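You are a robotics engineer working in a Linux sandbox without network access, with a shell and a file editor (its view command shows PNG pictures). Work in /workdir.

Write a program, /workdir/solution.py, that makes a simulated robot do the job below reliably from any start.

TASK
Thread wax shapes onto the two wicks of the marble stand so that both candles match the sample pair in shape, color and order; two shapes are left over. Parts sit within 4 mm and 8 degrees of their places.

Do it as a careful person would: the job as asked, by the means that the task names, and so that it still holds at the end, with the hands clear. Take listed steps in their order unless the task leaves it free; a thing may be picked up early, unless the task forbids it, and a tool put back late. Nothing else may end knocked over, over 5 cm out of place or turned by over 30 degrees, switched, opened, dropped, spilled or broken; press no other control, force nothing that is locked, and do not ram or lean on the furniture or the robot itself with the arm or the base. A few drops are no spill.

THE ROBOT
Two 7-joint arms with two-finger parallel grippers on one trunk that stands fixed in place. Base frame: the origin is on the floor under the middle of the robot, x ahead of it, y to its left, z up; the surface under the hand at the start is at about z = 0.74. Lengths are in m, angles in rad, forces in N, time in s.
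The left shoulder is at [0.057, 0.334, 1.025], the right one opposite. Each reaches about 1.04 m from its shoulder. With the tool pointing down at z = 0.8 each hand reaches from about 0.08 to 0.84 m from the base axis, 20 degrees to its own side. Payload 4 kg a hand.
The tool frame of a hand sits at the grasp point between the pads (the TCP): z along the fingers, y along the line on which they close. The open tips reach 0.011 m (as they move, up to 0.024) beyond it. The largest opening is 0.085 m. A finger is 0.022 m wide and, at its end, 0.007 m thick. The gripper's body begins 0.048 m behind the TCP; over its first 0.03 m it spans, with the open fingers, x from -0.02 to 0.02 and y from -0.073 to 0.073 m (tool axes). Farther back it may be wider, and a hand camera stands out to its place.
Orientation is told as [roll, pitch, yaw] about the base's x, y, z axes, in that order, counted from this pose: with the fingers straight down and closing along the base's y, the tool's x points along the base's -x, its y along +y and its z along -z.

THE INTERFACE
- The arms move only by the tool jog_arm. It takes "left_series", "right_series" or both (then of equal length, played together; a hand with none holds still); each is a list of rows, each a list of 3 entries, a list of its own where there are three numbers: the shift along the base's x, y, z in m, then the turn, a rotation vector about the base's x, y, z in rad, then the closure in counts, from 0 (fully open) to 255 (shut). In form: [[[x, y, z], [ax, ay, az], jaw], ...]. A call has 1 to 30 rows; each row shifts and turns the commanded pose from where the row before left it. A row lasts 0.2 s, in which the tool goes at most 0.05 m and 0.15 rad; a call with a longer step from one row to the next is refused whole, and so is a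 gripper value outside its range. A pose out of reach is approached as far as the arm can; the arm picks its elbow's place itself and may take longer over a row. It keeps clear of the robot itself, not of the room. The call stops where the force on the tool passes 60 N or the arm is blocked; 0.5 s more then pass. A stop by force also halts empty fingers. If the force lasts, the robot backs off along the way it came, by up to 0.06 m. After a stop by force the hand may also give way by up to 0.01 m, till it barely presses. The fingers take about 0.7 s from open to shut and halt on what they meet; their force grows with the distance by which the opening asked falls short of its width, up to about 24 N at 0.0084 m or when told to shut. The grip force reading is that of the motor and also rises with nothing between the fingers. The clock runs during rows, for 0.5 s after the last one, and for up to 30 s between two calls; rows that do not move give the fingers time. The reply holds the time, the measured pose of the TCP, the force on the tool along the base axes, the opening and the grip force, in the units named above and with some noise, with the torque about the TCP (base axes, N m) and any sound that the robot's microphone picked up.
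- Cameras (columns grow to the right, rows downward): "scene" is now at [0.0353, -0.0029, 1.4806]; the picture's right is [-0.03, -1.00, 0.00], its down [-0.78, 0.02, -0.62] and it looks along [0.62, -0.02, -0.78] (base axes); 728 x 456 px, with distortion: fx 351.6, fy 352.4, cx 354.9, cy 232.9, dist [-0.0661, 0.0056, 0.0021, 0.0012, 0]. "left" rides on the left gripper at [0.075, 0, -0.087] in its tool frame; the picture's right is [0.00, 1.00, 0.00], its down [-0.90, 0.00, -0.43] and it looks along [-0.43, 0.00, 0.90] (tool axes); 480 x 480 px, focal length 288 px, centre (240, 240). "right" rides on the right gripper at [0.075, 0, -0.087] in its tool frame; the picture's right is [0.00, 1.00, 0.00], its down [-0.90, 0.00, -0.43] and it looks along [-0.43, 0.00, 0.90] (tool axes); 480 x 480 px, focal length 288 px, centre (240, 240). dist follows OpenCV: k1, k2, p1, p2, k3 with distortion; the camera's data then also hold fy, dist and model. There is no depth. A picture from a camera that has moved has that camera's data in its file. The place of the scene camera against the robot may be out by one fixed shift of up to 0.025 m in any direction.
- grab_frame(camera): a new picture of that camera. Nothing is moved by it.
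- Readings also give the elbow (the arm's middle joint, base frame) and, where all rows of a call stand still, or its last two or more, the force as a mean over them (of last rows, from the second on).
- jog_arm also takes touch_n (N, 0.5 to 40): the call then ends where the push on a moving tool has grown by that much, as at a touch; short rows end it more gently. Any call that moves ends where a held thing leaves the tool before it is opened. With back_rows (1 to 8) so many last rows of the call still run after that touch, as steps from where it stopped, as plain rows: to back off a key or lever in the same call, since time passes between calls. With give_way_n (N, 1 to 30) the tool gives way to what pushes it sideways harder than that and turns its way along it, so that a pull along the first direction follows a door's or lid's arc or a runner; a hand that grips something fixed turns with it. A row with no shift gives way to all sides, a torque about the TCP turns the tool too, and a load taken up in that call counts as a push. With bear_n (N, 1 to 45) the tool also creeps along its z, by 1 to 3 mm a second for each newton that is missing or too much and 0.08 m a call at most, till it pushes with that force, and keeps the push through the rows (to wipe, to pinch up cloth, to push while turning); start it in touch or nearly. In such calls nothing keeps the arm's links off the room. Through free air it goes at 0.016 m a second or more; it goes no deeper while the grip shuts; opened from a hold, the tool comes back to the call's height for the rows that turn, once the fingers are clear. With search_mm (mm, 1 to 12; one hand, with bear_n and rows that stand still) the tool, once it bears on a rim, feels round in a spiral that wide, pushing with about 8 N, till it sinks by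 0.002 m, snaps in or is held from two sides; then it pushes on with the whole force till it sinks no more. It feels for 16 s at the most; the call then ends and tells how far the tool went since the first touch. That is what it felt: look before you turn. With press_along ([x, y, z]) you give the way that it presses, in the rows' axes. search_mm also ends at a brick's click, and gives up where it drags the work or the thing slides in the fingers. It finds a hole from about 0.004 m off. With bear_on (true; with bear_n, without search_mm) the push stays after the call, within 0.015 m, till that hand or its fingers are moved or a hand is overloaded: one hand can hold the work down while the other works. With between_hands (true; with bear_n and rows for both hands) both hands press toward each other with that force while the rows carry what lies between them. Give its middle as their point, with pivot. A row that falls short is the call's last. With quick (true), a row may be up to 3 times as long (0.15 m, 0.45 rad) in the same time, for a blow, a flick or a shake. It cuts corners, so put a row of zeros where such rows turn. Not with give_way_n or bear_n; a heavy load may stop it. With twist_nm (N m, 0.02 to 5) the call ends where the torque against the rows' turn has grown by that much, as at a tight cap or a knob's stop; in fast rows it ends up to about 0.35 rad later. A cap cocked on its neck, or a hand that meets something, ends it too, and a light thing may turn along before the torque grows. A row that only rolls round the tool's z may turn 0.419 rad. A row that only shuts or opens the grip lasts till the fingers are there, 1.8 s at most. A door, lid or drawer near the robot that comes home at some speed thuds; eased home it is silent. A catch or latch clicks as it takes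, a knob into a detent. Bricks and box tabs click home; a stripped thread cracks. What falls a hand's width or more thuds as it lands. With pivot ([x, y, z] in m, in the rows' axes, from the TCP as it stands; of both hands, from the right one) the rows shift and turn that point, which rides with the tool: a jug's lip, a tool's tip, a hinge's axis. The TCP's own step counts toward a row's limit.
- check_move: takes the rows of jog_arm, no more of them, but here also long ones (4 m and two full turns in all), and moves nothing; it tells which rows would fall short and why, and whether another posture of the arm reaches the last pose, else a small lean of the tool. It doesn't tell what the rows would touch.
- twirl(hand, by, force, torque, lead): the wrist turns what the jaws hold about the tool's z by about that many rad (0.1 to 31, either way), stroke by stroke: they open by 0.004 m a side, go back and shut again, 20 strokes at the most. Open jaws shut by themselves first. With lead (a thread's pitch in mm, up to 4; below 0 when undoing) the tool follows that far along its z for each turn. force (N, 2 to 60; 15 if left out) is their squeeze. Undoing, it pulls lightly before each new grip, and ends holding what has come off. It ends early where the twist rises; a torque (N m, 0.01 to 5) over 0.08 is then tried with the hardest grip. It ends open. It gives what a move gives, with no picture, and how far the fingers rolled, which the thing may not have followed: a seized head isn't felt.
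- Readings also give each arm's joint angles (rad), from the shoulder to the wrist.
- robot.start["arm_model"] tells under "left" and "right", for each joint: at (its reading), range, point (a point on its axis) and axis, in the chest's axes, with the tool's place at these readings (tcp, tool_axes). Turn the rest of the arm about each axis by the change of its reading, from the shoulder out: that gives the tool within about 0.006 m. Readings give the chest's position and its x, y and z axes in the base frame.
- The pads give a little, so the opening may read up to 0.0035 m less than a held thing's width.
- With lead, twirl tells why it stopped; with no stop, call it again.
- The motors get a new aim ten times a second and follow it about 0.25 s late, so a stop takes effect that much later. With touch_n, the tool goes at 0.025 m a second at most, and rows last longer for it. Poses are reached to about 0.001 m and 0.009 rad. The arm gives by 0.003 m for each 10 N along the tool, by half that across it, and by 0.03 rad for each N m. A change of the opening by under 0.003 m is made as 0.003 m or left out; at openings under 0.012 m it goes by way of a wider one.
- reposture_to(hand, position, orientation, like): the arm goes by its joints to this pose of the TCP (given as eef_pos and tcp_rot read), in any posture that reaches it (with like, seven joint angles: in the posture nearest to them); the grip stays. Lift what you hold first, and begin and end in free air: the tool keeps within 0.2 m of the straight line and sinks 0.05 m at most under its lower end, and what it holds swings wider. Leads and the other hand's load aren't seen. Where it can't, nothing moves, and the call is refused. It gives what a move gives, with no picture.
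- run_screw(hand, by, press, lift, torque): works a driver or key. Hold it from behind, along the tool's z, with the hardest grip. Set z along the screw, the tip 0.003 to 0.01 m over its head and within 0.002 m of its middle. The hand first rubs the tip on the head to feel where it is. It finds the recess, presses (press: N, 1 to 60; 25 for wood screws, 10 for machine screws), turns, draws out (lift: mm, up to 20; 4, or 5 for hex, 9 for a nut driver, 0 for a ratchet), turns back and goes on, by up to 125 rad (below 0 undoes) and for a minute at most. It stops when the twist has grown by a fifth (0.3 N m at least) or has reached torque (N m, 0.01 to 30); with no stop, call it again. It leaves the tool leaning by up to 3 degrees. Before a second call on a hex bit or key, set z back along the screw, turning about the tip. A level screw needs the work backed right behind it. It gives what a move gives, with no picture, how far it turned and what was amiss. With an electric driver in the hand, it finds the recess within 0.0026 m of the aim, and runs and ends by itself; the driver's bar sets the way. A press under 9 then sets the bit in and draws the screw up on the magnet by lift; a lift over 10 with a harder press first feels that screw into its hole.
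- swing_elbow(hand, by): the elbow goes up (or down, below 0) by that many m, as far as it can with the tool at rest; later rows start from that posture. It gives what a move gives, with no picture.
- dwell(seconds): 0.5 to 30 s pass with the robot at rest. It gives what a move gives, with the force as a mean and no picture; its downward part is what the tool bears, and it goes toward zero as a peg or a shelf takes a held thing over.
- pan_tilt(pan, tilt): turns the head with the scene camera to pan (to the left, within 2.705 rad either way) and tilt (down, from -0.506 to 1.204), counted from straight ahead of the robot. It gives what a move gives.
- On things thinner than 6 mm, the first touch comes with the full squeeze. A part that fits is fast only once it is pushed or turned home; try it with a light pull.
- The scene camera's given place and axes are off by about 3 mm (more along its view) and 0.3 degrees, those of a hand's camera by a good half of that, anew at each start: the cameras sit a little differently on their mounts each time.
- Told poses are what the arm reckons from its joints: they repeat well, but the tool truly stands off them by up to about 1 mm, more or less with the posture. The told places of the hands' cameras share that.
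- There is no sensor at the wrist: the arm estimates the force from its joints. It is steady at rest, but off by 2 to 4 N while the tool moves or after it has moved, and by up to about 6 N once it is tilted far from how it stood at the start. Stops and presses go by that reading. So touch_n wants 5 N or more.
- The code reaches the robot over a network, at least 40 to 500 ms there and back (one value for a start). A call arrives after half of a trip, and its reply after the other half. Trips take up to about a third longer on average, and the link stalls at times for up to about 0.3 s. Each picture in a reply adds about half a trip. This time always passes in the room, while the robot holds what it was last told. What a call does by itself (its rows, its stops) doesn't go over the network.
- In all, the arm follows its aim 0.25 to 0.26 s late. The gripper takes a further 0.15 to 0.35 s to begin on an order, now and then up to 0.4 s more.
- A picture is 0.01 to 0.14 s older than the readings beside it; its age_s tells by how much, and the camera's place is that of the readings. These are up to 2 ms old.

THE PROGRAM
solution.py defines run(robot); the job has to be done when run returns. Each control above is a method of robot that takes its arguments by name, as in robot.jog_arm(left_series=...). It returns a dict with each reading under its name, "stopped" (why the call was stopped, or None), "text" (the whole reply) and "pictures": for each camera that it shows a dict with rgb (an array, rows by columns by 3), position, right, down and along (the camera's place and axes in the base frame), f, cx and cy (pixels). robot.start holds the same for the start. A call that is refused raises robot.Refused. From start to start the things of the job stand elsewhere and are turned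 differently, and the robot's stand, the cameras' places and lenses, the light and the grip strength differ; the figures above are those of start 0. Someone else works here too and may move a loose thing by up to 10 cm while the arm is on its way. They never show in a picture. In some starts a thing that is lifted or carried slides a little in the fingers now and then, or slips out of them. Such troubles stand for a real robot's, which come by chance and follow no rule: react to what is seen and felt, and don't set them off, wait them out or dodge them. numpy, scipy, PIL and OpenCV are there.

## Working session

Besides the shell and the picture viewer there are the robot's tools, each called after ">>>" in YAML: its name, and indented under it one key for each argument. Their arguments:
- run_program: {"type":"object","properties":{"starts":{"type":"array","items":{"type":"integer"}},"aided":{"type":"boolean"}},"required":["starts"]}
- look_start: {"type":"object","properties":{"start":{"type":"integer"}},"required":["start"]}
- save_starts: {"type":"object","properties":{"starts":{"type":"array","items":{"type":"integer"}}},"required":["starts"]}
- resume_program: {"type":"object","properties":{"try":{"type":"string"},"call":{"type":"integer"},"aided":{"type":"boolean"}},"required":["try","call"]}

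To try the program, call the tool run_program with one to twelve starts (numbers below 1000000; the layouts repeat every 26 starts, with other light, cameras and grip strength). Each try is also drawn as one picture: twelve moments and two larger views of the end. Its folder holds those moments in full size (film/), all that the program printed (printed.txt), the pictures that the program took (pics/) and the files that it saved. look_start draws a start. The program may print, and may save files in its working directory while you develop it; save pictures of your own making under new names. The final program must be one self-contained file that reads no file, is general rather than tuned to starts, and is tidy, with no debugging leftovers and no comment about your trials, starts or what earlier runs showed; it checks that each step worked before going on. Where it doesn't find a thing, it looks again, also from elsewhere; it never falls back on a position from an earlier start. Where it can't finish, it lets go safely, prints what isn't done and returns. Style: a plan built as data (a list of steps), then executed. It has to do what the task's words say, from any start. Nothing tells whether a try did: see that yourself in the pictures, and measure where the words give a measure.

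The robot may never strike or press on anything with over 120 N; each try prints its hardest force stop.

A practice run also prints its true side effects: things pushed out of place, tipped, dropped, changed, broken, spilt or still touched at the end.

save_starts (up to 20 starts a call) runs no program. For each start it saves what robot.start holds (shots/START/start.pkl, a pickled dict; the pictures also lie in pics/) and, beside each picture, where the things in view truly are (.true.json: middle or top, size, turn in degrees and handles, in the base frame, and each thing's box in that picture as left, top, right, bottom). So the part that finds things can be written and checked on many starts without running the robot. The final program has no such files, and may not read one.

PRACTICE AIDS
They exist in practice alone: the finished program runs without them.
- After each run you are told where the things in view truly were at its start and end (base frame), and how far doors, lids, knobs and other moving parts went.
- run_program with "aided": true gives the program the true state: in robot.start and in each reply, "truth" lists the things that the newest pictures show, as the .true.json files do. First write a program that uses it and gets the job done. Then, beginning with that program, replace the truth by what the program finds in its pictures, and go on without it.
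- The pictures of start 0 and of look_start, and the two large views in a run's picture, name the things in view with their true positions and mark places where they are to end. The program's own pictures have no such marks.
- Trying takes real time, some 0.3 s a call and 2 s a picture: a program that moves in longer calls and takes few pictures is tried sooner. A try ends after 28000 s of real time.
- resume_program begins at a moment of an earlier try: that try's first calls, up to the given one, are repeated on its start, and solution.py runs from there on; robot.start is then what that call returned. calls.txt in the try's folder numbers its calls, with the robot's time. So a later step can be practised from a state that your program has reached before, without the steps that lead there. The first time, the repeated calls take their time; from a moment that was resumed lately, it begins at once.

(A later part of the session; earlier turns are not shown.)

View /workdir/v/a.png

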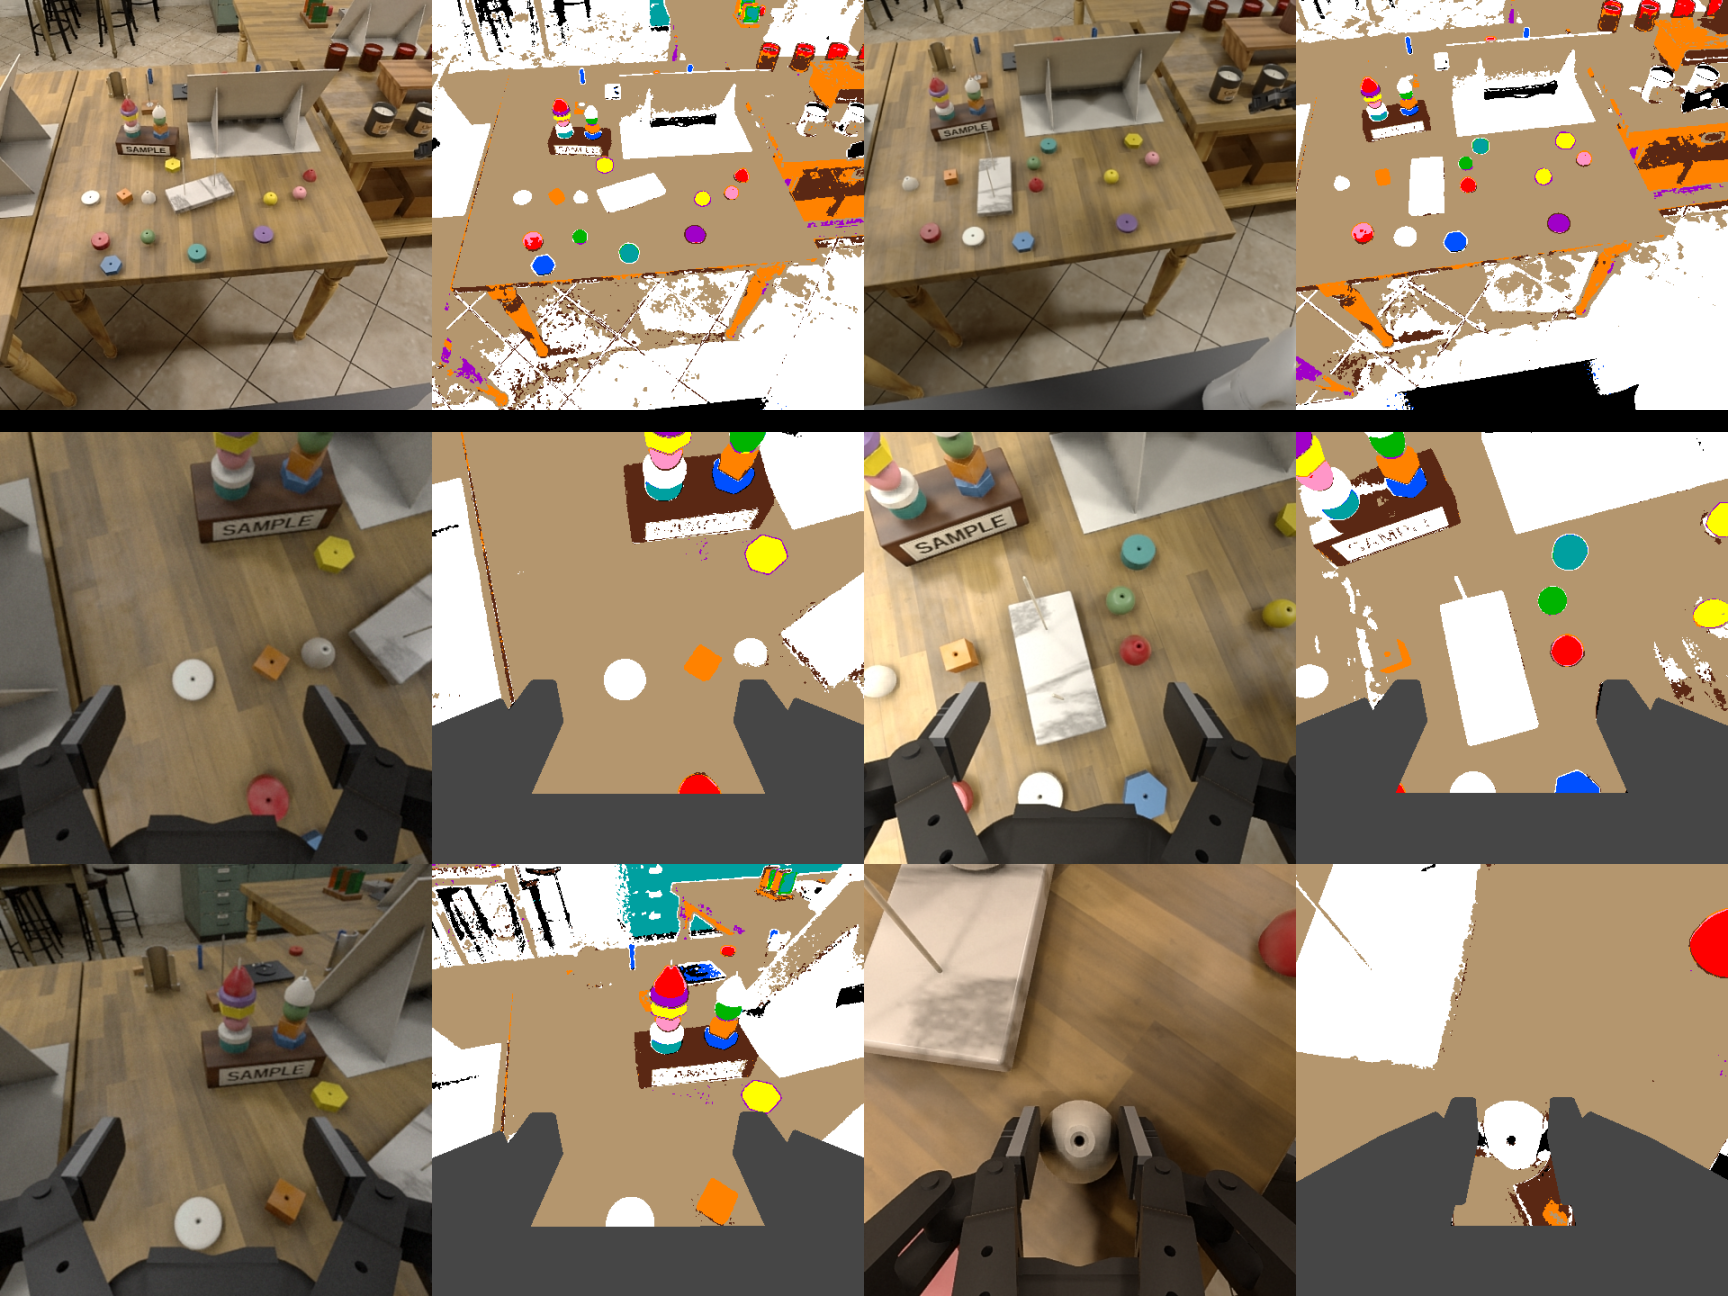

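```bash
cd /workdir && ls && ls runs && cat src/p0_head.py && cat src/p3_hand.py
```

```text
__pycache__
cam.py
colstat.py
data.py
dev.py
labshow.py
lib.py
mont.py
ov.py
pics
runs
samples.py
samples0.pkl
shots
showlog.py
solution.py
src
start0
train.py
truth.py
v
002_start1
004_start0
005_start0
006_start0
007_start1
007_start11
007_start13
007_start14
007_start17
007_start2
007_start20
007_start21
007_start22
007_start5
007_start6
007_start7
"""Thread wax shapes onto the two wicks of the marble stand so that they match the sample pair.

The hand works tilted, with its camera straight above the grasp point. The camera then looks down
the bore of the shape that it holds, and the wick passes in front of the gripper's body, so that a
shape can be guided down to its seat. Bore and wick are measured with the same camera, which
cancels the error of its mounting.
"""
import itertools
from dataclasses import dataclass, field, replace
from functools import cached_property

import cv2
import numpy as np
from scipy import ndimage
from scipy.spatial.transform import Rotation

TABLE = 0.74
UP = np.array([0.0, 0.0, 1.0])
ZONE = ((0.36, 1.08), (-0.62, 0.66))  # x and y range of the table that is searched


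# ---------------------------------------------------------------- the things of the job

def heading_vector(angle):
    return np.array([np.cos(angle), np.sin(angle), 0.0])


def about_z(angle):
    return Rotation.from_euler("z", angle).as_matrix()


def wrap(angle, period=2 * np.pi):
    return (angle + period / 2) % period - period / 2


def at_height(point, z):
    return np.array([point[0], point[1], z])


@dataclass(frozen=True)
class Form:
    """A body round a vertical bore. A form with flat sides has one of them facing its x axis."""
    name: str
    profile: tuple  # (radius, height) from the foot up
    sides: int = 0

    @property
    def height(self):
        return self.profile[-1][1]

    @property
    def radius(self):
        return max(r for r, _ in self.profile)

    @property
    def width(self):
        return 2 * self.radius * (np.cos(np.pi / self.sides) if self.sides else 1.0)

    @property
    def period(self):
        return 2 * np.pi / self.sides

    @cached_property
    def points(self):
        count = self.sides or 32
        turn = (np.arange(count) + 0.5) * 2 * np.pi / count
        return np.array([(r * np.cos(a), r * np.sin(a), z) for r, z in self.profile for a in turn])


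DISC = Form("disc", ((0.0235, 0.0), (0.0255, 0.003), (0.0255, 0.010), (0.0235, 0.013)))
DRUM = Form("drum", ((0.0220, 0.0), (0.0230, 0.002), (0.0230, 0.018), (0.0220, 0.020)))
HEXAGON = Form("hexagon", ((0.026, 0.0), (0.026, 0.016)), sides=6)
CUBE = Form("cube", ((0.0226, 0.0), (0.0226, 0.026)), sides=4)
BALL = Form("ball", tuple((0.019 * np.sin(a), 0.016 * (1 - np.cos(a) / np.cos(0.25)))
                          for a in np.linspace(0.25, np.pi - 0.25, 9)))
CONE = Form("cone", ((0.020, 0.0), (0.020, 0.006), (0.007, 0.030)))
KIT = (("teal", DRUM), ("red", DRUM), ("white", DISC), ("purple", DISC),
       ("yellow", HEXAGON), ("blue", HEXAGON), ("orange", CUBE), ("pink", BALL),
       ("green", BALL), ("yellow", BALL), ("red", CONE), ("white", CONE))
BORE_RADII = (0.0023, 0.004)  # the bore and the rim of its countersink

SLAB = (0.18, 0.085, 0.022)   # the marble stand
BLOCK = (0.186, 0.088, 0.05)  # the base of the sample pair
WICK_OFFSET = 0.045           # from the middle of either, along its length
WICK_RADIUS = 0.0015
WICK_LENGTHS = (0.117, 0.137)


def box_points(size):
    return np.array(list(itertools.product((-0.5, 0.5), (-0.5, 0.5), (0, 1)))) * size


def placed(points, position, yaw=0.0):
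    return points @ about_z(yaw).T + position


# ---------------------------------------------------------------- the hand and its reach

SIDES = {"left": 1, "right": -1}
OPEN = 0.085
TILT = np.radians(38)       # puts the hand's camera straight above the lowest corner of the fingers
AHEAD = 0.005               # of the TCP lies that corner, and with it the bore of a held shape
CAMERA = np.array([0.075, 0.0, -0.087])
FINGERS_DOWN = np.diag([-1.0, 1.0, -1.0])


def tool_axes(heading, tilt=TILT):
    """The fingers lean from straight down toward the heading, the camera is on top."""
    s, c = np.sin(tilt), np.cos(tilt)
    return about_z(heading) @ np.array([[c, 0, s], [0, -1, 0], [s, 0, -c]])


def finger_reach(opening):
    """How far the finger tips lie beyond the TCP; they swing on links as the jaws shut."""
    return np.sqrt(0.0571 ** 2 - (opening / 2 - 0.0049) ** 2) - 0.032


def tip_depth(opening, tilt=TILT):
    """How far the lowest corner of the fingers lies under the TCP."""
    return finger_reach(opening) * np.cos(tilt) + 0.011 * abs(np.sin(tilt))


def hand_covers(opening):
    """The parts of the gripper that its camera sees, as convex bodies in the tool frame."""
    half, tip = opening / 2, finger_reach(opening)
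    pad = [(x, half + y, z) for x in (-0.011, 0.011) for y in (0, 0.009) for z in (tip, tip - 0.04)]
    links = [(x, half + y, tip + z) for x in (-0.012, 0.016)
             for y, z in ((0.004, -0.03), (0.004, -0.075), (0.012, -0.02), (0.028, -0.036),
                          (0.05, -0.068), (0.05, -0.08))]
    palm = [(x, y, z) for x in (-0.04, 0.04) for y in (-0.06, 0.06) for z in (-0.076, -0.08)]
    palm += [(x, y, -0.048) for x in (-0.018, 0.018) for y in (-0.06, 0.06)]
    fingers = [np.array(part) * (1, side, 1) for part in (pad, links) for side in (1, -1)]
    return fingers + [np.array(palm)]
```

```bash
cd /workdir && cat src/p1_view.py && cat lib.py && cat samples.py && cat train.py
```

```text
# ---------------------------------------------------------------- pictures

# Shades of each colour against the table's wood: log red/green, log green/blue, log brightness.
PALETTE = {
    "wood": ((0.00, -0.02, 0.14), (-0.02, -0.08, 0.05), (0.01, 0.03, 0.02),
             (-0.01, -0.03, -0.05), (0.01, 0.03, -0.11), (0.02, 0.10, -0.16),
             (0.05, 0.18, -0.51)),
    "white": ((-0.12, -0.25, 0.54), (-0.11, -0.22, 0.31), (-0.10, -0.19, 0.08),
              (-0.07, -0.11, -0.30), (0.04, 0.13, -1.12)),
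    "dark": ((-0.07, -0.19, -0.81), (0.02, -0.02, -1.60)),
    "brown": ((0.02, -0.15, -0.30), (0.11, 0.00, -0.70), (0.26, 0.24, -1.16)),
    "red": ((0.28, -0.35, 0.01), (0.44, -0.19, -0.20), (0.64, -0.17, -0.42),
            (0.85, -0.17, -0.59)),
    "pink": ((0.17, -0.29, 0.27), (0.20, -0.25, 0.00), (0.22, -0.21, -0.20)),
    "orange": ((0.10, -0.03, 0.19), (0.17, 0.18, -0.07), (0.23, 0.42, -0.37),
               (0.31, 0.80, -0.65)),
    "yellow": ((-0.03, 0.31, 0.15), (-0.05, 0.66, 0.07), (-0.02, 1.09, -0.33)),
    "green": ((-0.27, 0.08, -0.06), (-0.22, 0.23, -0.52)),
    "teal": ((-0.50, -0.17, -0.33), (-0.22, -0.09, -0.88)),
    "blue": ((-0.21, -0.40, -0.25), (-0.35, -0.53, -0.30)),
    "purple": ((0.07, -0.52, -0.10), (0.00, 0.26, -0.36)),
}
SHADE_SPREAD = np.array([0.03, 0.05, 0.16], np.float32)
COLOURS = tuple(PALETTE)
HIDDEN = -1
CELL = 0.002


def table_grid(z):
    x, y = np.meshgrid(np.arange(*ZONE[0], CELL), np.arange(*ZONE[1], CELL), indexing="ij")
    return np.stack([x, y, np.full_like(x, z)], -1)


def disc_kernel(radius):
    size = 2 * int(round(radius)) + 1
    return cv2.getStructuringElement(cv2.MORPH_ELLIPSE, (size, size))


def climb(score, start, steps, rounds=4):
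    """Maximise score by pattern search; the steps are halved after each round."""
    point, steps = np.array(start, float), np.array(steps, float)
    best = score(point)
    for _ in range(rounds):
        for _ in range(12):
            trials = [point + sign * step for step in np.diag(steps)[steps > 0] for sign in (1, -1)]
            scores = [score(trial) for trial in trials]
            if max(scores) <= best:
                break
            best, point = max(scores), trials[int(np.argmax(scores))]
        steps = steps / 2
    return point, best


class View:
    """A picture with its camera. The covers are convex bodies that hide parts of it."""

    def __init__(self, picture, covers=()):
        self.rgb = np.asarray(picture["rgb"], np.float32)
        self.position = np.asarray(picture["position"], float)
        self.axes = np.array([picture["right"], picture["down"], picture["along"]], float)
        self.focal = np.array([picture["f"], picture.get("fy", picture["f"])], float)
        self.centre = np.array([picture["cx"], picture["cy"]], float) - 0.5
        self.distortion = picture.get("dist", (0, 0, 0, 0, 0))
        self.size = self.rgb.shape[:2]
        self.covered = self.mask(*covers, grow=3)

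    def project(self, points):
        local = (points - self.position) @ self.axes.T
        depth = np.maximum(local[..., 2], 1e-3)
        x, y = np.clip(local[..., 0] / depth, -9, 9), np.clip(local[..., 1] / depth, -9, 9)
        k1, k2, p1, p2, k3 = self.distortion
        r2 = np.minimum(x * x + y * y, 2.5)
        gain = 1 + r2 * (k1 + r2 * (k2 + r2 * k3))
        bent = (x * gain + 2 * p1 * x * y + p2 * (r2 + 2 * x * x),
                y * gain + 2 * p2 * x * y + p1 * (r2 + 2 * y * y))
        return np.stack(bent, -1) * self.focal + self.centre

    def scale(self, point):
        """Pixels per metre at a point."""
        return self.focal[0] / ((point - self.position) @ self.axes[2])

    def hull(self, body):
        return cv2.convexHull(self.project(body).astype(np.float32))[:, 0]

    def mask(self, *bodies, grow=0):
        mask = np.zeros(self.size, np.uint8)
        for body in bodies:
            cv2.fillConvexPoly(mask, np.round(self.hull(body) * 8).astype(np.int32), 1, shift=3)
        return cv2.dilate(mask, disc_kernel(grow)) > 0

    def lookup(self, image, points, outside=0):
        """The values of an image of the picture's size where the points show in it."""
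        u, v = np.moveaxis(np.round(self.project(points)).astype(int), -1, 0)
        inside = (u >= 0) & (u < self.size[1]) & (v >= 0) & (v < self.size[0])
        values = np.full(u.shape, outside, image.dtype)
        values[inside] = image[v[inside], u[inside]]
        return values

    @cached_property
    def shades(self):
        smooth = cv2.GaussianBlur(self.rgb, (0, 0), 0.6) + 1
        red, green, blue = np.moveaxis(smooth, -1, 0)
        woody = ((red > 1.07 * green) & (red < 1.42 * green) & (green > 1.2 * blue)
                 & (green < 1.75 * blue) & (green > 35) & ~self.covered)
        on_table = woody & self.mask(table_grid(TABLE)[::10, ::10].reshape(-1, 3))
        chosen = next((m for m in (on_table, woody) if m.sum() > 500), ~self.covered)
        logs = np.log(smooth / np.median(smooth[chosen], axis=0) + 0.1) - np.log(1.1)
        return np.dstack([-np.diff(logs), logs.mean(-1)]).astype(np.float32)

    @cached_property
    def labels(self):
        """For each pixel its colour's index in COLOURS, or HIDDEN."""
        scaled = self.shades / SHADE_SPREAD
        gaps = [np.min([np.square(scaled - np.float32(shade) / SHADE_SPREAD).sum(-1)
                        for shade in shades], axis=0) for shades in PALETTE.values()]
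        return np.where(self.covered, HIDDEN, np.argmin(gaps, axis=0)).astype(np.int8)

    def evidence(self, colour, doubtful=()):
        """+1 where the picture has this colour, -1 where it has another, 0 where it can't tell."""
        votes = np.where(self.labels == COLOURS.index(colour), 1, -1).astype(np.float32)
        votes[np.isin(self.labels, [HIDDEN] + [COLOURS.index(c) for c in doubtful])] = 0
        return votes

    def window(self, image, body, grow=0):
        """The values of an image inside the outline of a convex body; 0 off the picture."""
        hull = self.hull(body)
        low = np.floor(hull.min(0)).astype(int) - grow - 1
        high = np.ceil(hull.max(0)).astype(int) + grow + 2
        if np.max(high - low) > 1000:
            return np.zeros(1)
        mask = np.zeros((high - low)[::-1], np.uint8)
        cv2.fillConvexPoly(mask, np.round((hull - low) * 8).astype(np.int32), 1, shift=3)
        mask = cv2.dilate(mask, disc_kernel(grow)) if grow else mask
        shift = np.float32([[1, 0, -low[0]], [0, 1, -low[1]]])
        return cv2.warpAffine(image, shift, mask.shape[::-1], flags=cv2.INTER_NEAREST)[mask > 0]

    @cached_property
    def edges(self):
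        """Edge strength times the cosine and sine of twice the edge's direction."""
        logs = np.log(cv2.GaussianBlur(self.rgb, (0, 0), 0.7) + 0.15 * self.rgb.mean() + 1)
        gx, gy = cv2.Sobel(logs, cv2.CV_32F, 1, 0) / 8, cv2.Sobel(logs, cv2.CV_32F, 0, 1) / 8
        power = (gx * gx + gy * gy).mean(-1)
        gain = 1 / (power + 0.012 ** 2) ** 0.75
        return np.dstack([(gx * gx - gy * gy).mean(-1) * gain, (2 * gx * gy).mean(-1) * gain])

    def edge_strength(self, pixels, directions):
        """How strongly edges run along the directions at the pixels; 0 where these are covered."""
        where = [pixels[..., 1], pixels[..., 0]]
        twice = 2 * np.arctan2(directions[..., 1], directions[..., 0])
        cosine, sine = (ndimage.map_coordinates(self.edges[..., i], where, order=1) for i in (0, 1))
        covered = ndimage.map_coordinates(self.covered, where, order=0)
        return np.where(covered, 0.0, -cosine * np.cos(twice) - sine * np.sin(twice))

    def outline_strength(self, body, count=96):
        hull = self.hull(body)
        loop = np.vstack([hull, hull[:1]])
        way = np.r_[0, np.cumsum(np.linalg.norm(np.diff(loop, axis=0), axis=1))]
        marks = np.linspace(0, way[-1], count, endpoint=False)
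        pixels = np.stack([np.interp(marks, way, loop[:, i]) for i in (0, 1)], -1)
        return self.edge_strength(pixels, np.roll(pixels, -1, 0) - np.roll(pixels, 1, 0)).mean()
import os,glob
def load_src(*names):
    src=''.join(open(f).read() for f in sorted(glob.glob('/workdir/src/p*.py')) if not names or any(n in f for n in names))
    import types,sys
    m=types.ModuleType('sol'); sys.modules['sol']=m
    open('/tmp/sol_src.py','w').write(src)
    exec(compile(src,'/tmp/sol_src.py','exec'),m.__dict__)
    return m
S=load_src()
globals().update({k:v for k,v in S.__dict__.items() if not k.startswith('__')})
import pickle
np.set_printoptions(precision=4,suppress=True,linewidth=200)
def hand_view(pic,last,side,opening=None):
    p=np.array(last[side+'_eef_pos']);R=Rotation.from_euler('xyz',last[side+'_tcp_rot']).as_matrix()@FINGERS_DOWN
    return View(pic,[c@R.T+p for c in hand_covers(last[side+'_grip_width'])])
FORM={f.name:f for _,f in KIT}
def true_body(t):
    n=t['name']
    c=np.array(t['centre']);yaw=np.radians(t['yaw'])
    if 'wax' in n:
        f=FORM[n.split()[-1]]
        return placed(f.points,c-UP*f.height/2,yaw+(np.pi/4 if f is CUBE else 0))
    if 'marble' in n: return placed(box_points(SLAB),at_height(c,TABLE),yaw)
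    if 'sample' in n: return placed(box_points(BLOCK),at_height(c,TABLE),yaw)
from lib import *
rng=np.random.default_rng(0)
SEQ=[[('teal',DRUM),('white',DISC),('pink',BALL),('yellow',HEXAGON),('purple',DISC),('red',CONE)],[('blue',HEXAGON),('orange',CUBE),('green',BALL),('white',CONE)]]
def sample_bodies(t):
    yaw=np.radians(t['yaw']);c0=at_height(t['centre'],TABLE);out=[]
    for sg,fs in zip((-1,1),SEQ):
        z=.05
        for col,f in fs:
            out.append((col,placed(f.points,c0+sg*.045*heading_vector(yaw)+UP*z,yaw+(np.pi/4 if f is CUBE else 0))));z+=f.height
    return out
def label_image(v,T,scene=False):
    """name image, eroded"""
    lab=np.full(v.size,'',dtype='U8')
    zone=np.array([(x,y,TABLE) for x in np.linspace(.44,.79,8) for y in np.linspace(-.39,.41,8)])
    G=np.stack(np.meshgrid(np.arange(.44,.79,.01),np.arange(-.39,.41,.01),[TABLE]),-1).reshape(-1,3)
    G=G[(G-v.position)@v.axes[2]>0.05]
    if len(G)>3: lab[v.mask(G)]='wood'
    items=[]
    for n,t in T.items():
        b=true_body(t)
        if b is None: continue
        if t.get('tilt',0)>8:
            items.append((b[:,2].mean(),'',placed(box_points((.06,.06,.06)),np.array(t['centre'])-UP*.03)));continue
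        items.append((b[:,2].mean(),n.split()[0] if 'wax' in n else 'white' if 'marble' in n else 'brown',b))
        if 'sample' in n: items+=[(bb[:,2].mean(),c,bb) for c,bb in sample_bodies(t)]
        if 'marble' in n:
            for sg in(-1,1):
                w=at_height(t['centre'],.762)+sg*.045*heading_vector(np.radians(t['yaw']))
                items.append((1.0,'',placed(box_points((.002,.002,.137)),w)))
    for z,c,b in sorted(items,key=lambda i:i[0]):
        if ((b-v.position)@v.axes[2]).min()<0.02: continue
        k=2 if scene else int(np.clip(v.scale(b.mean(0))*0.003,2,7))
        m=v.mask(b); lab[v.mask(b,grow=k)]=''
        lab[cv2.erode(m.astype(np.uint8),disc_kernel(k))>0]=c
        if c not in('','brown') and len(b)>8 or c=='orange':
            top=b.mean(0);top[2]=b[:,2].max();lab[v.mask(placed(box_points((.009,.009,.0001)),top),grow=1)]=''
    fingers=cv2.erode(v.covered.astype(np.uint8),disc_kernel(30))>0
    lab[v.covered]=''; lab[fingers&(v.rgb.max(-1)<70)]='dark'
    lab[(lab=='brown')&(v.shades[...,0]<-0.03)]=''
    return lab
def scene_fix(v,T):
    E=[]
    for n,t in T.items():
        if 'wax' in n and 'box' in t:
            b=t['box'];h=v.hull(true_body(t));E.append(np.array([(b[0]+b[2])/2-.5,(b[1]+b[3])/2-.5])-(h.min(0)+h.max(0))/2)
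    v.centre=v.centre+np.median(E,0)
def collect(v,T,scene,out,group):
    if scene: scene_fix(v,T)
    lab=label_image(v,T,scene)
    for c in set(lab.ravel())-{''}:
        x=v.shades[lab==c]
        k=min(len(x),1500 if c=='wood' else 200)
        out.append((group,str(c),x[rng.choice(len(x),k,replace=False)]))
if __name__=='__main__':
    out=[]
    for d in sorted(glob.glob('runs/007_*'))+['runs/006_start0']:
        log=pickle.load(open(d+'/log.pkl','rb'));T={}
        if '007' in d:
            for tag,c,r,last in log: T.update({t['name']:t for t in r['truth'] if t['name'] not in T})
        for tag,c,r,last in log:
            if '006' in d:
                if c=='scene': continue
                T={t['name']:t for t in r['truth']}
            if d.endswith('t21') and c!='left': continue
            if c=='scene': collect(View(r['pictures'][c]),{**T,**{t['name']:t for t in r['truth']}},True,out,'scene')
            else: collect(hand_view(r['pictures'][c],last,c),T,False,out,tag if '007' in d else 'close')
    pickle.dump(out,open('samples0.pkl','wb'))
from lib import *
from scipy.cluster.vq import kmeans2
import sys
out=sum([pickle.load(open(f,'rb')) for f in sorted(glob.glob('samples*.pkl'))],[])
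K=dict(wood=7,white=5,dark=2,brown=3,red=4,pink=3,orange=4,yellow=3,green=2,teal=2,blue=2,purple=2)
rng=np.random.default_rng(0)
X={c:np.concatenate([x for g,cc,x in out if cc==c]) for c in K}
X={c:x[rng.choice(len(x),min(len(x),40000 if c=='wood' else 8000),replace=False)]/SHADE_SPREAD for c,x in X.items()}
P=np.concatenate([kmeans2(X[c].astype(float),K[c],minit='++',seed=1,iter=30)[0] for c in K]);P0=P.copy()
cls=np.concatenate([[i]*K[c] for i,c in enumerate(K)])
A=np.concatenate(list(X.values()));y=np.concatenate([[i]*len(X[c]) for i,c in enumerate(K)])
W=np.concatenate([[{'wood':4,'white':1.5,'dark':.3,'brown':.7}.get(c,1)/len(X[c])]*len(X[c]) for c in K]);W/=W.mean()
for it in range(600):  # generalised LVQ, tied to the cluster centres
    i=rng.integers(0,len(A),6000);a=A[i];d=((a[:,None]-P[None])**2).sum(-1);same=cls[None]==y[i][:,None]
    jp=np.where(same,d,1e9).argmin(1);jn=np.where(~same,d,1e9).argmin(1);dp=d[np.arange(len(a)),jp];dn=d[np.arange(len(a)),jn]
    mu=(dp-dn)/(dp+dn+1);s=1/(1+np.exp(-4*mu));g=W[i]*s*(1-s)/(dp+dn+1)**2
    G=np.zeros_like(P);np.add.at(G,jp,(g*dn)[:,None]*(a-P[jp]));np.add.at(G,jn,-(g*dp)[:,None]*(a-P[jn]))
    P+=0.03*G-0.002*(P-P0)
P=np.round(P*SHADE_SPREAD,2)
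pred=lambda x:cls[(((x[:,None]-P[None])/SHADE_SPREAD)**2).sum(-1).argmin(1)]
names=list(K)
for c in K:
    line=f'{c:7s}'
    for g in sorted({g for g,_,_ in out}):
        xs=[x for gg,cc,x in out if cc==c and gg==g]
        if xs: line+=f' {g} {np.mean(pred(np.concatenate(xs)[::5])==names.index(c)):.3f}'
    p=pred(X[c]*SHADE_SPREAD);print(line,{names[k]:round(float(np.mean(p==k)),3) for k in range(len(K)) if k!=names.index(c) and np.mean(p==k)>0.003})
import textwrap,re
txt='PALETTE = {\n'
for i,c in enumerate(K):
    Q=P[cls==i];Q=Q[np.argsort(-Q[:,2])];items=['(%.2f, %.2f, %.2f)'%tuple(q+0) for q in Q]
    head=f'    "{c}": (';rows=[', '.join(items[k:k+3]) for k in range(0,len(items),3)]
    txt+=head+(',\n'+' '*len(head)).join(rows)+'),\n'
txt+='}\n'
s=open('src/p1_view.py').read();s=re.sub(r'PALETTE = \{.*?\n\}\n',lambda m:txt.replace('-0.00','0.00'),s,flags=re.S);open('src/p1_view.py','w').write(s);print(txt)
```

```bash
cd /workdir && cat labshow.py mont.py cam.py data.py truth.py dev.py showlog.py; cat solution.py; nproc; free -g
```

```text
from lib import *
CC=dict(wood=(110,150,180),white=(255,255,255),dark=(0,0,0),brown=(20,40,90),red=(0,0,255),pink=(200,150,255),orange=(0,130,255),yellow=(0,255,255),green=(0,180,0),teal=(160,160,0),blue=(255,80,0),purple=(200,0,160))
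def labimg(v):
    return np.array([CC[c] for c in COLOURS]+[(70,70,70)],np.uint8)[v.labels]
def bgr(v): return np.ascontiguousarray(v.rgb[...,::-1].astype(np.uint8))
import sys,cv2,numpy as np
def mont(ims,cols,out,scale=1,labels=None):
    ims=[cv2.imread(i) if isinstance(i,str) else i for i in ims]
    ims=[cv2.resize(i,None,fx=scale,fy=scale,interpolation=cv2.INTER_CUBIC if scale>1 else cv2.INTER_AREA) if scale!=1 else i.copy() for i in ims]
    h=max(i.shape[0] for i in ims);w=max(i.shape[1] for i in ims)
    rows=(len(ims)+cols-1)//cols
    g=np.zeros((rows*h,cols*w,3),np.uint8)
    for k,i in enumerate(ims):
        if i.ndim==2: i=np.dstack([i]*3)
        if labels: 
            i=np.ascontiguousarray(i)
            cv2.putText(i,str(labels[k]),(3,14),0,.45,(0,0,0),3);cv2.putText(i,str(labels[k]),(3,14),0,.45,(255,255,255),1)
        g[k//cols*h:k//cols*h+i.shape[0],k%cols*w:k%cols*w+i.shape[1]]=i
    cv2.imwrite(out,g)
if __name__=='__main__':
    f=sys.argv[4:]
    mont(f,int(sys.argv[2]),sys.argv[1],float(sys.argv[3]),[x.split('/')[-1] for x in f])
import json,cv2,numpy as np
def load(path):
    c=json.load(open(path[:-4]+'.json')); c['rgb']=cv2.imread(path)[...,::-1].copy()
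    for k in('position','right','down','along'): c[k]=np.array(c[k])
    return c
def proj(c,P):
    d=np.asarray(P,float)-c['position']; z=d@c['along']; x=d@c['right']/z; y=d@c['down']/z
    if 'dist' in c:
        k1,k2,p1,p2,k3=c['dist']; r=x*x+y*y; g=1+k1*r+k2*r*r+k3*r**3
        x,y=x*g+2*p1*x*y+p2*(r+2*x*x),y*g+p1*(r+2*y*y)+2*p2*x*y
    return np.stack([c['cx']+c['f']*x,c['cy']+c.get('fy',c['f'])*y],-1)
def ray(c,uv):
    uv=np.asarray(uv,float)
    return c['along']+(uv[...,:1]-c['cx'])/c['f']*c['right']+(uv[...,1:]-c['cy'])/c['f']*c['down']
def tri(obs):
    A=np.zeros((3,3));b=np.zeros(3)
    for c,uv in obs:
        r=ray(c,uv);r/=np.linalg.norm(r);M=np.eye(3)-np.outer(r,r);A+=M;b+=M@c['position']
    P=np.linalg.solve(A,b)
    return P,[np.round(proj(c,P)-uv,1).tolist() for c,uv in obs]
def crop(c,uv,r,s):
    M=np.array([[s,0,-(uv[0]-r)*s],[0,s,-(uv[1]-r)*s]],float)
    return cv2.warpAffine(c['rgb'][...,::-1],M,(int(2*r*s),int(2*r*s)),flags=cv2.INTER_CUBIC)
import pickle,glob,json,numpy as np
from truth import truth
def pictures():
    out=[]
    for s in range(40):
        st=pickle.load(open(f'/workdir/shots/{s}/start.pkl','rb'))
        for c in('scene','left','right'): out.append((s,'start',c,st['pictures'][c],{t['name']:t for t in json.load(open(f'/workdir/shots/{s}/pics/000_{c}.true.json'))['things']}))
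    for d in sorted(glob.glob('/workdir/runs/007_*')):
        s=int(d.split('start')[1])
        for tag,c,r,last in pickle.load(open(d+'/log.pkl','rb')):
            out.append((s,tag,c,r['pictures'][c],{t['name']:t for t in r['truth']}))
    return out
import json
def truth(s):
    th={}
    for k in (s,s%26,s%26+26):
        for c in ['scene','left','right']:
            try: d=json.load(open(f'/workdir/shots/{k}/pics/000_{c}.true.json'))
            except FileNotFoundError: continue
            for t in d['things']: th.setdefault(t['name'],t)
    return th
import numpy as np, pickle, cv2
from scipy.spatial.transform import Rotation as Rot
R0=np.diag([-1.,1,-1])
np.set_printoptions(precision=4,suppress=True,linewidth=200)
def ori(tilt,head):
    s,c=np.sin(tilt),np.cos(tilt)
    return Rot.from_euler('z',head).as_matrix()@np.array([[c,0,s],[0,-1,0],[s,0,-c]])
def proj(c,P):
    d=np.asarray(P,float)-c['position']; z=d@c['along']; x=d@c['right']/z; y=d@c['down']/z
    return np.stack([c['cx']+c['f']*x,c['cy']+c.get('fy',c['f'])*y],-1)
def plane(c,uv,z):
    r=c['along']+(uv[0]-c['cx'])/c['f']*c['right']+(uv[1]-c['cy'])/c['f']*c['down']
    return c['position']+r*(z-c['position'][2])/r[2]
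def hole(c,uv,r=14):
    g=cv2.GaussianBlur(c['rgb'].astype(np.float32).max(2),(0,0),2)
    u,v=int(uv[0]),int(uv[1]); w=g[v-r:v+r+1,u-r:u+r+1]
    m=np.clip((w.min()+np.median(w))/2-w,0,None); Y,X=np.mgrid[-r:r+1,-r:r+1]
    return np.array([u+(m*X).sum()/m.sum(),v+(m*Y).sum()/m.sum()])
def counts(w): return int(np.clip(round(255*(1-w/0.085)),0,255))
class H:
    def __init__(s,robot):
        s.r=robot; s.last=robot.start; s.jaw={'left':0,'right':0}; s.log=[]
    def pose(s,h):
        return np.array(s.last[h+'_eef_pos']),Rot.from_euler('xyz',s.last[h+'_tcp_rot']).as_matrix()@R0
    def say(s,h,tag,p=None,R=None):
        L=s.last; a,b=s.pose(h)
        print(tag,'t',L['time'],'pos',a,'err',None if p is None else np.round((a-p)*1e3,1),None if R is None else np.round(np.degrees(Rot.from_matrix(b@R.T).as_rotvec()),2),'F',L[h+'_force'],'w',L[h+'_grip_width'],L[h+'_grasp_force'],L['stopped'],L[h+'_joint angles'],[l for l in L['text'].split('\n') if not l.startswith(('left','right','time','chest','head'))])
    def move(s,h,p,R=None,step=0.04,still=0,**k):
        p0,Rc=s.pose(h); R=Rc if R is None else R
        d=np.array(p)-p0; w=Rot.from_matrix(R@Rc.T).as_rotvec()
        n=int(max(np.linalg.norm(d)/step,np.linalg.norm(w)/0.14))+1
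        rows=[[(d/n).tolist(),(w/n).tolist(),s.jaw[h]]]*n+[[[0,0,0],[0,0,0],s.jaw[h]]]*still
        for i in range(0,len(rows),30):
            s.last=s.r.jog_arm(**{h+'_series':rows[i:i+30]},**k)
        s.say(h,'move',np.array(p),R)
    def wait(s,h,n=2):
        s.last=s.r.jog_arm(**{h+'_series':[[[0,0,0],[0,0,0],s.jaw[h]]]*n}); s.say(h,'wait')
    def grip(s,h,j,n=3):
        s.jaw[h]=j; s.wait(h,n)
    def pic(s,c,tag):
        r=s.r.grab_frame(camera=c)
        s.log.append((tag,c,r,s.last)); print('pic',len(s.log)-1,tag)
        return r['pictures'][c]
import sys,pickle
from mont import mont
log=pickle.load(open(sys.argv[1]+'/log.pkl','rb'))
idx=[int(a) for a in sys.argv[4:]] or range(len(log))
mont([log[i][2]['pictures'][log[i][1]]['rgb'][:, -480:,::-1] if log[i][1]!='scene' else log[i][2]['pictures']['scene']['rgb'][:,100:580,::-1] for i in idx],int(sys.argv[2]),'v/a.png',float(sys.argv[3]),[f'{i} {log[i][0]}' for i in idx])
import sys; sys.path.insert(0,'/workdir')
from dev import *
def run(robot):
    T={t['name']:t for t in robot.start['truth']}
    h=H(robot)
    h.say=lambda *a,**k:None
    th=np.radians(38)
    for L,s in (('left',1),('right',-1)):
        h.move(L,[0.45,0.35*s,1.07],Rot.from_euler('z',1.5*s).as_matrix()@R0)
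        print(L,h.last[L+'_joint angles'],h.last['stopped'])
        h.move(L,[0.45,0.45*s,1.07],Rot.from_euler('z',2.8*s).as_matrix()@R0)
        h.move(L,[0.50,0.5*s,1.05],ori(th,0))
        print(L,h.last[L+'_joint angles'],h.last['stopped'],h.last[L+'_eef_pos'],h.last[L+'_elbow'])
    h.pic('scene','survey')
    for t in h.log[-1][2]['truth']: T[t['name']]=t
    for L,s in (('left',1),('right',-1)):
        for p in ([0.55,0.28*s,0.96],[0.68,0.25*s,0.96],[0.58,0.05*s,0.96]):
            h.move(L,p,ori(th,-0.3*s)); h.pic(L,'hover')
        if L=='left':
            c=np.array(T['sample candle pair']['centre']) if 'sample candle pair' in T else np.array([0.88,0.2,0])
            for head in (-0.3,0.3):
                f=np.array([np.cos(head),np.sin(head),0])
                h.move(L,[*(c-0.19*f)[:2],0.96],ori(np.radians(68),head)); h.pic(L,'sample')
                print(L,h.last[L+'_joint angles'],h.last['stopped'],h.last[L+'_eef_pos'],h.last[L+'_elbow'])
        h.move(L,[0.50,0.5*s,1.05],ori(th,0))
    pickle.dump(h.log,open('log.pkl','wb'))
2
               total        used        free      shared  buff/cache   available
Mem:               3           0           3           0           0           3
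Swap:              0           0           0
```

```bash
cd /workdir && python showlog.py runs/007_start1 3 1
```

```text
(no output)
```

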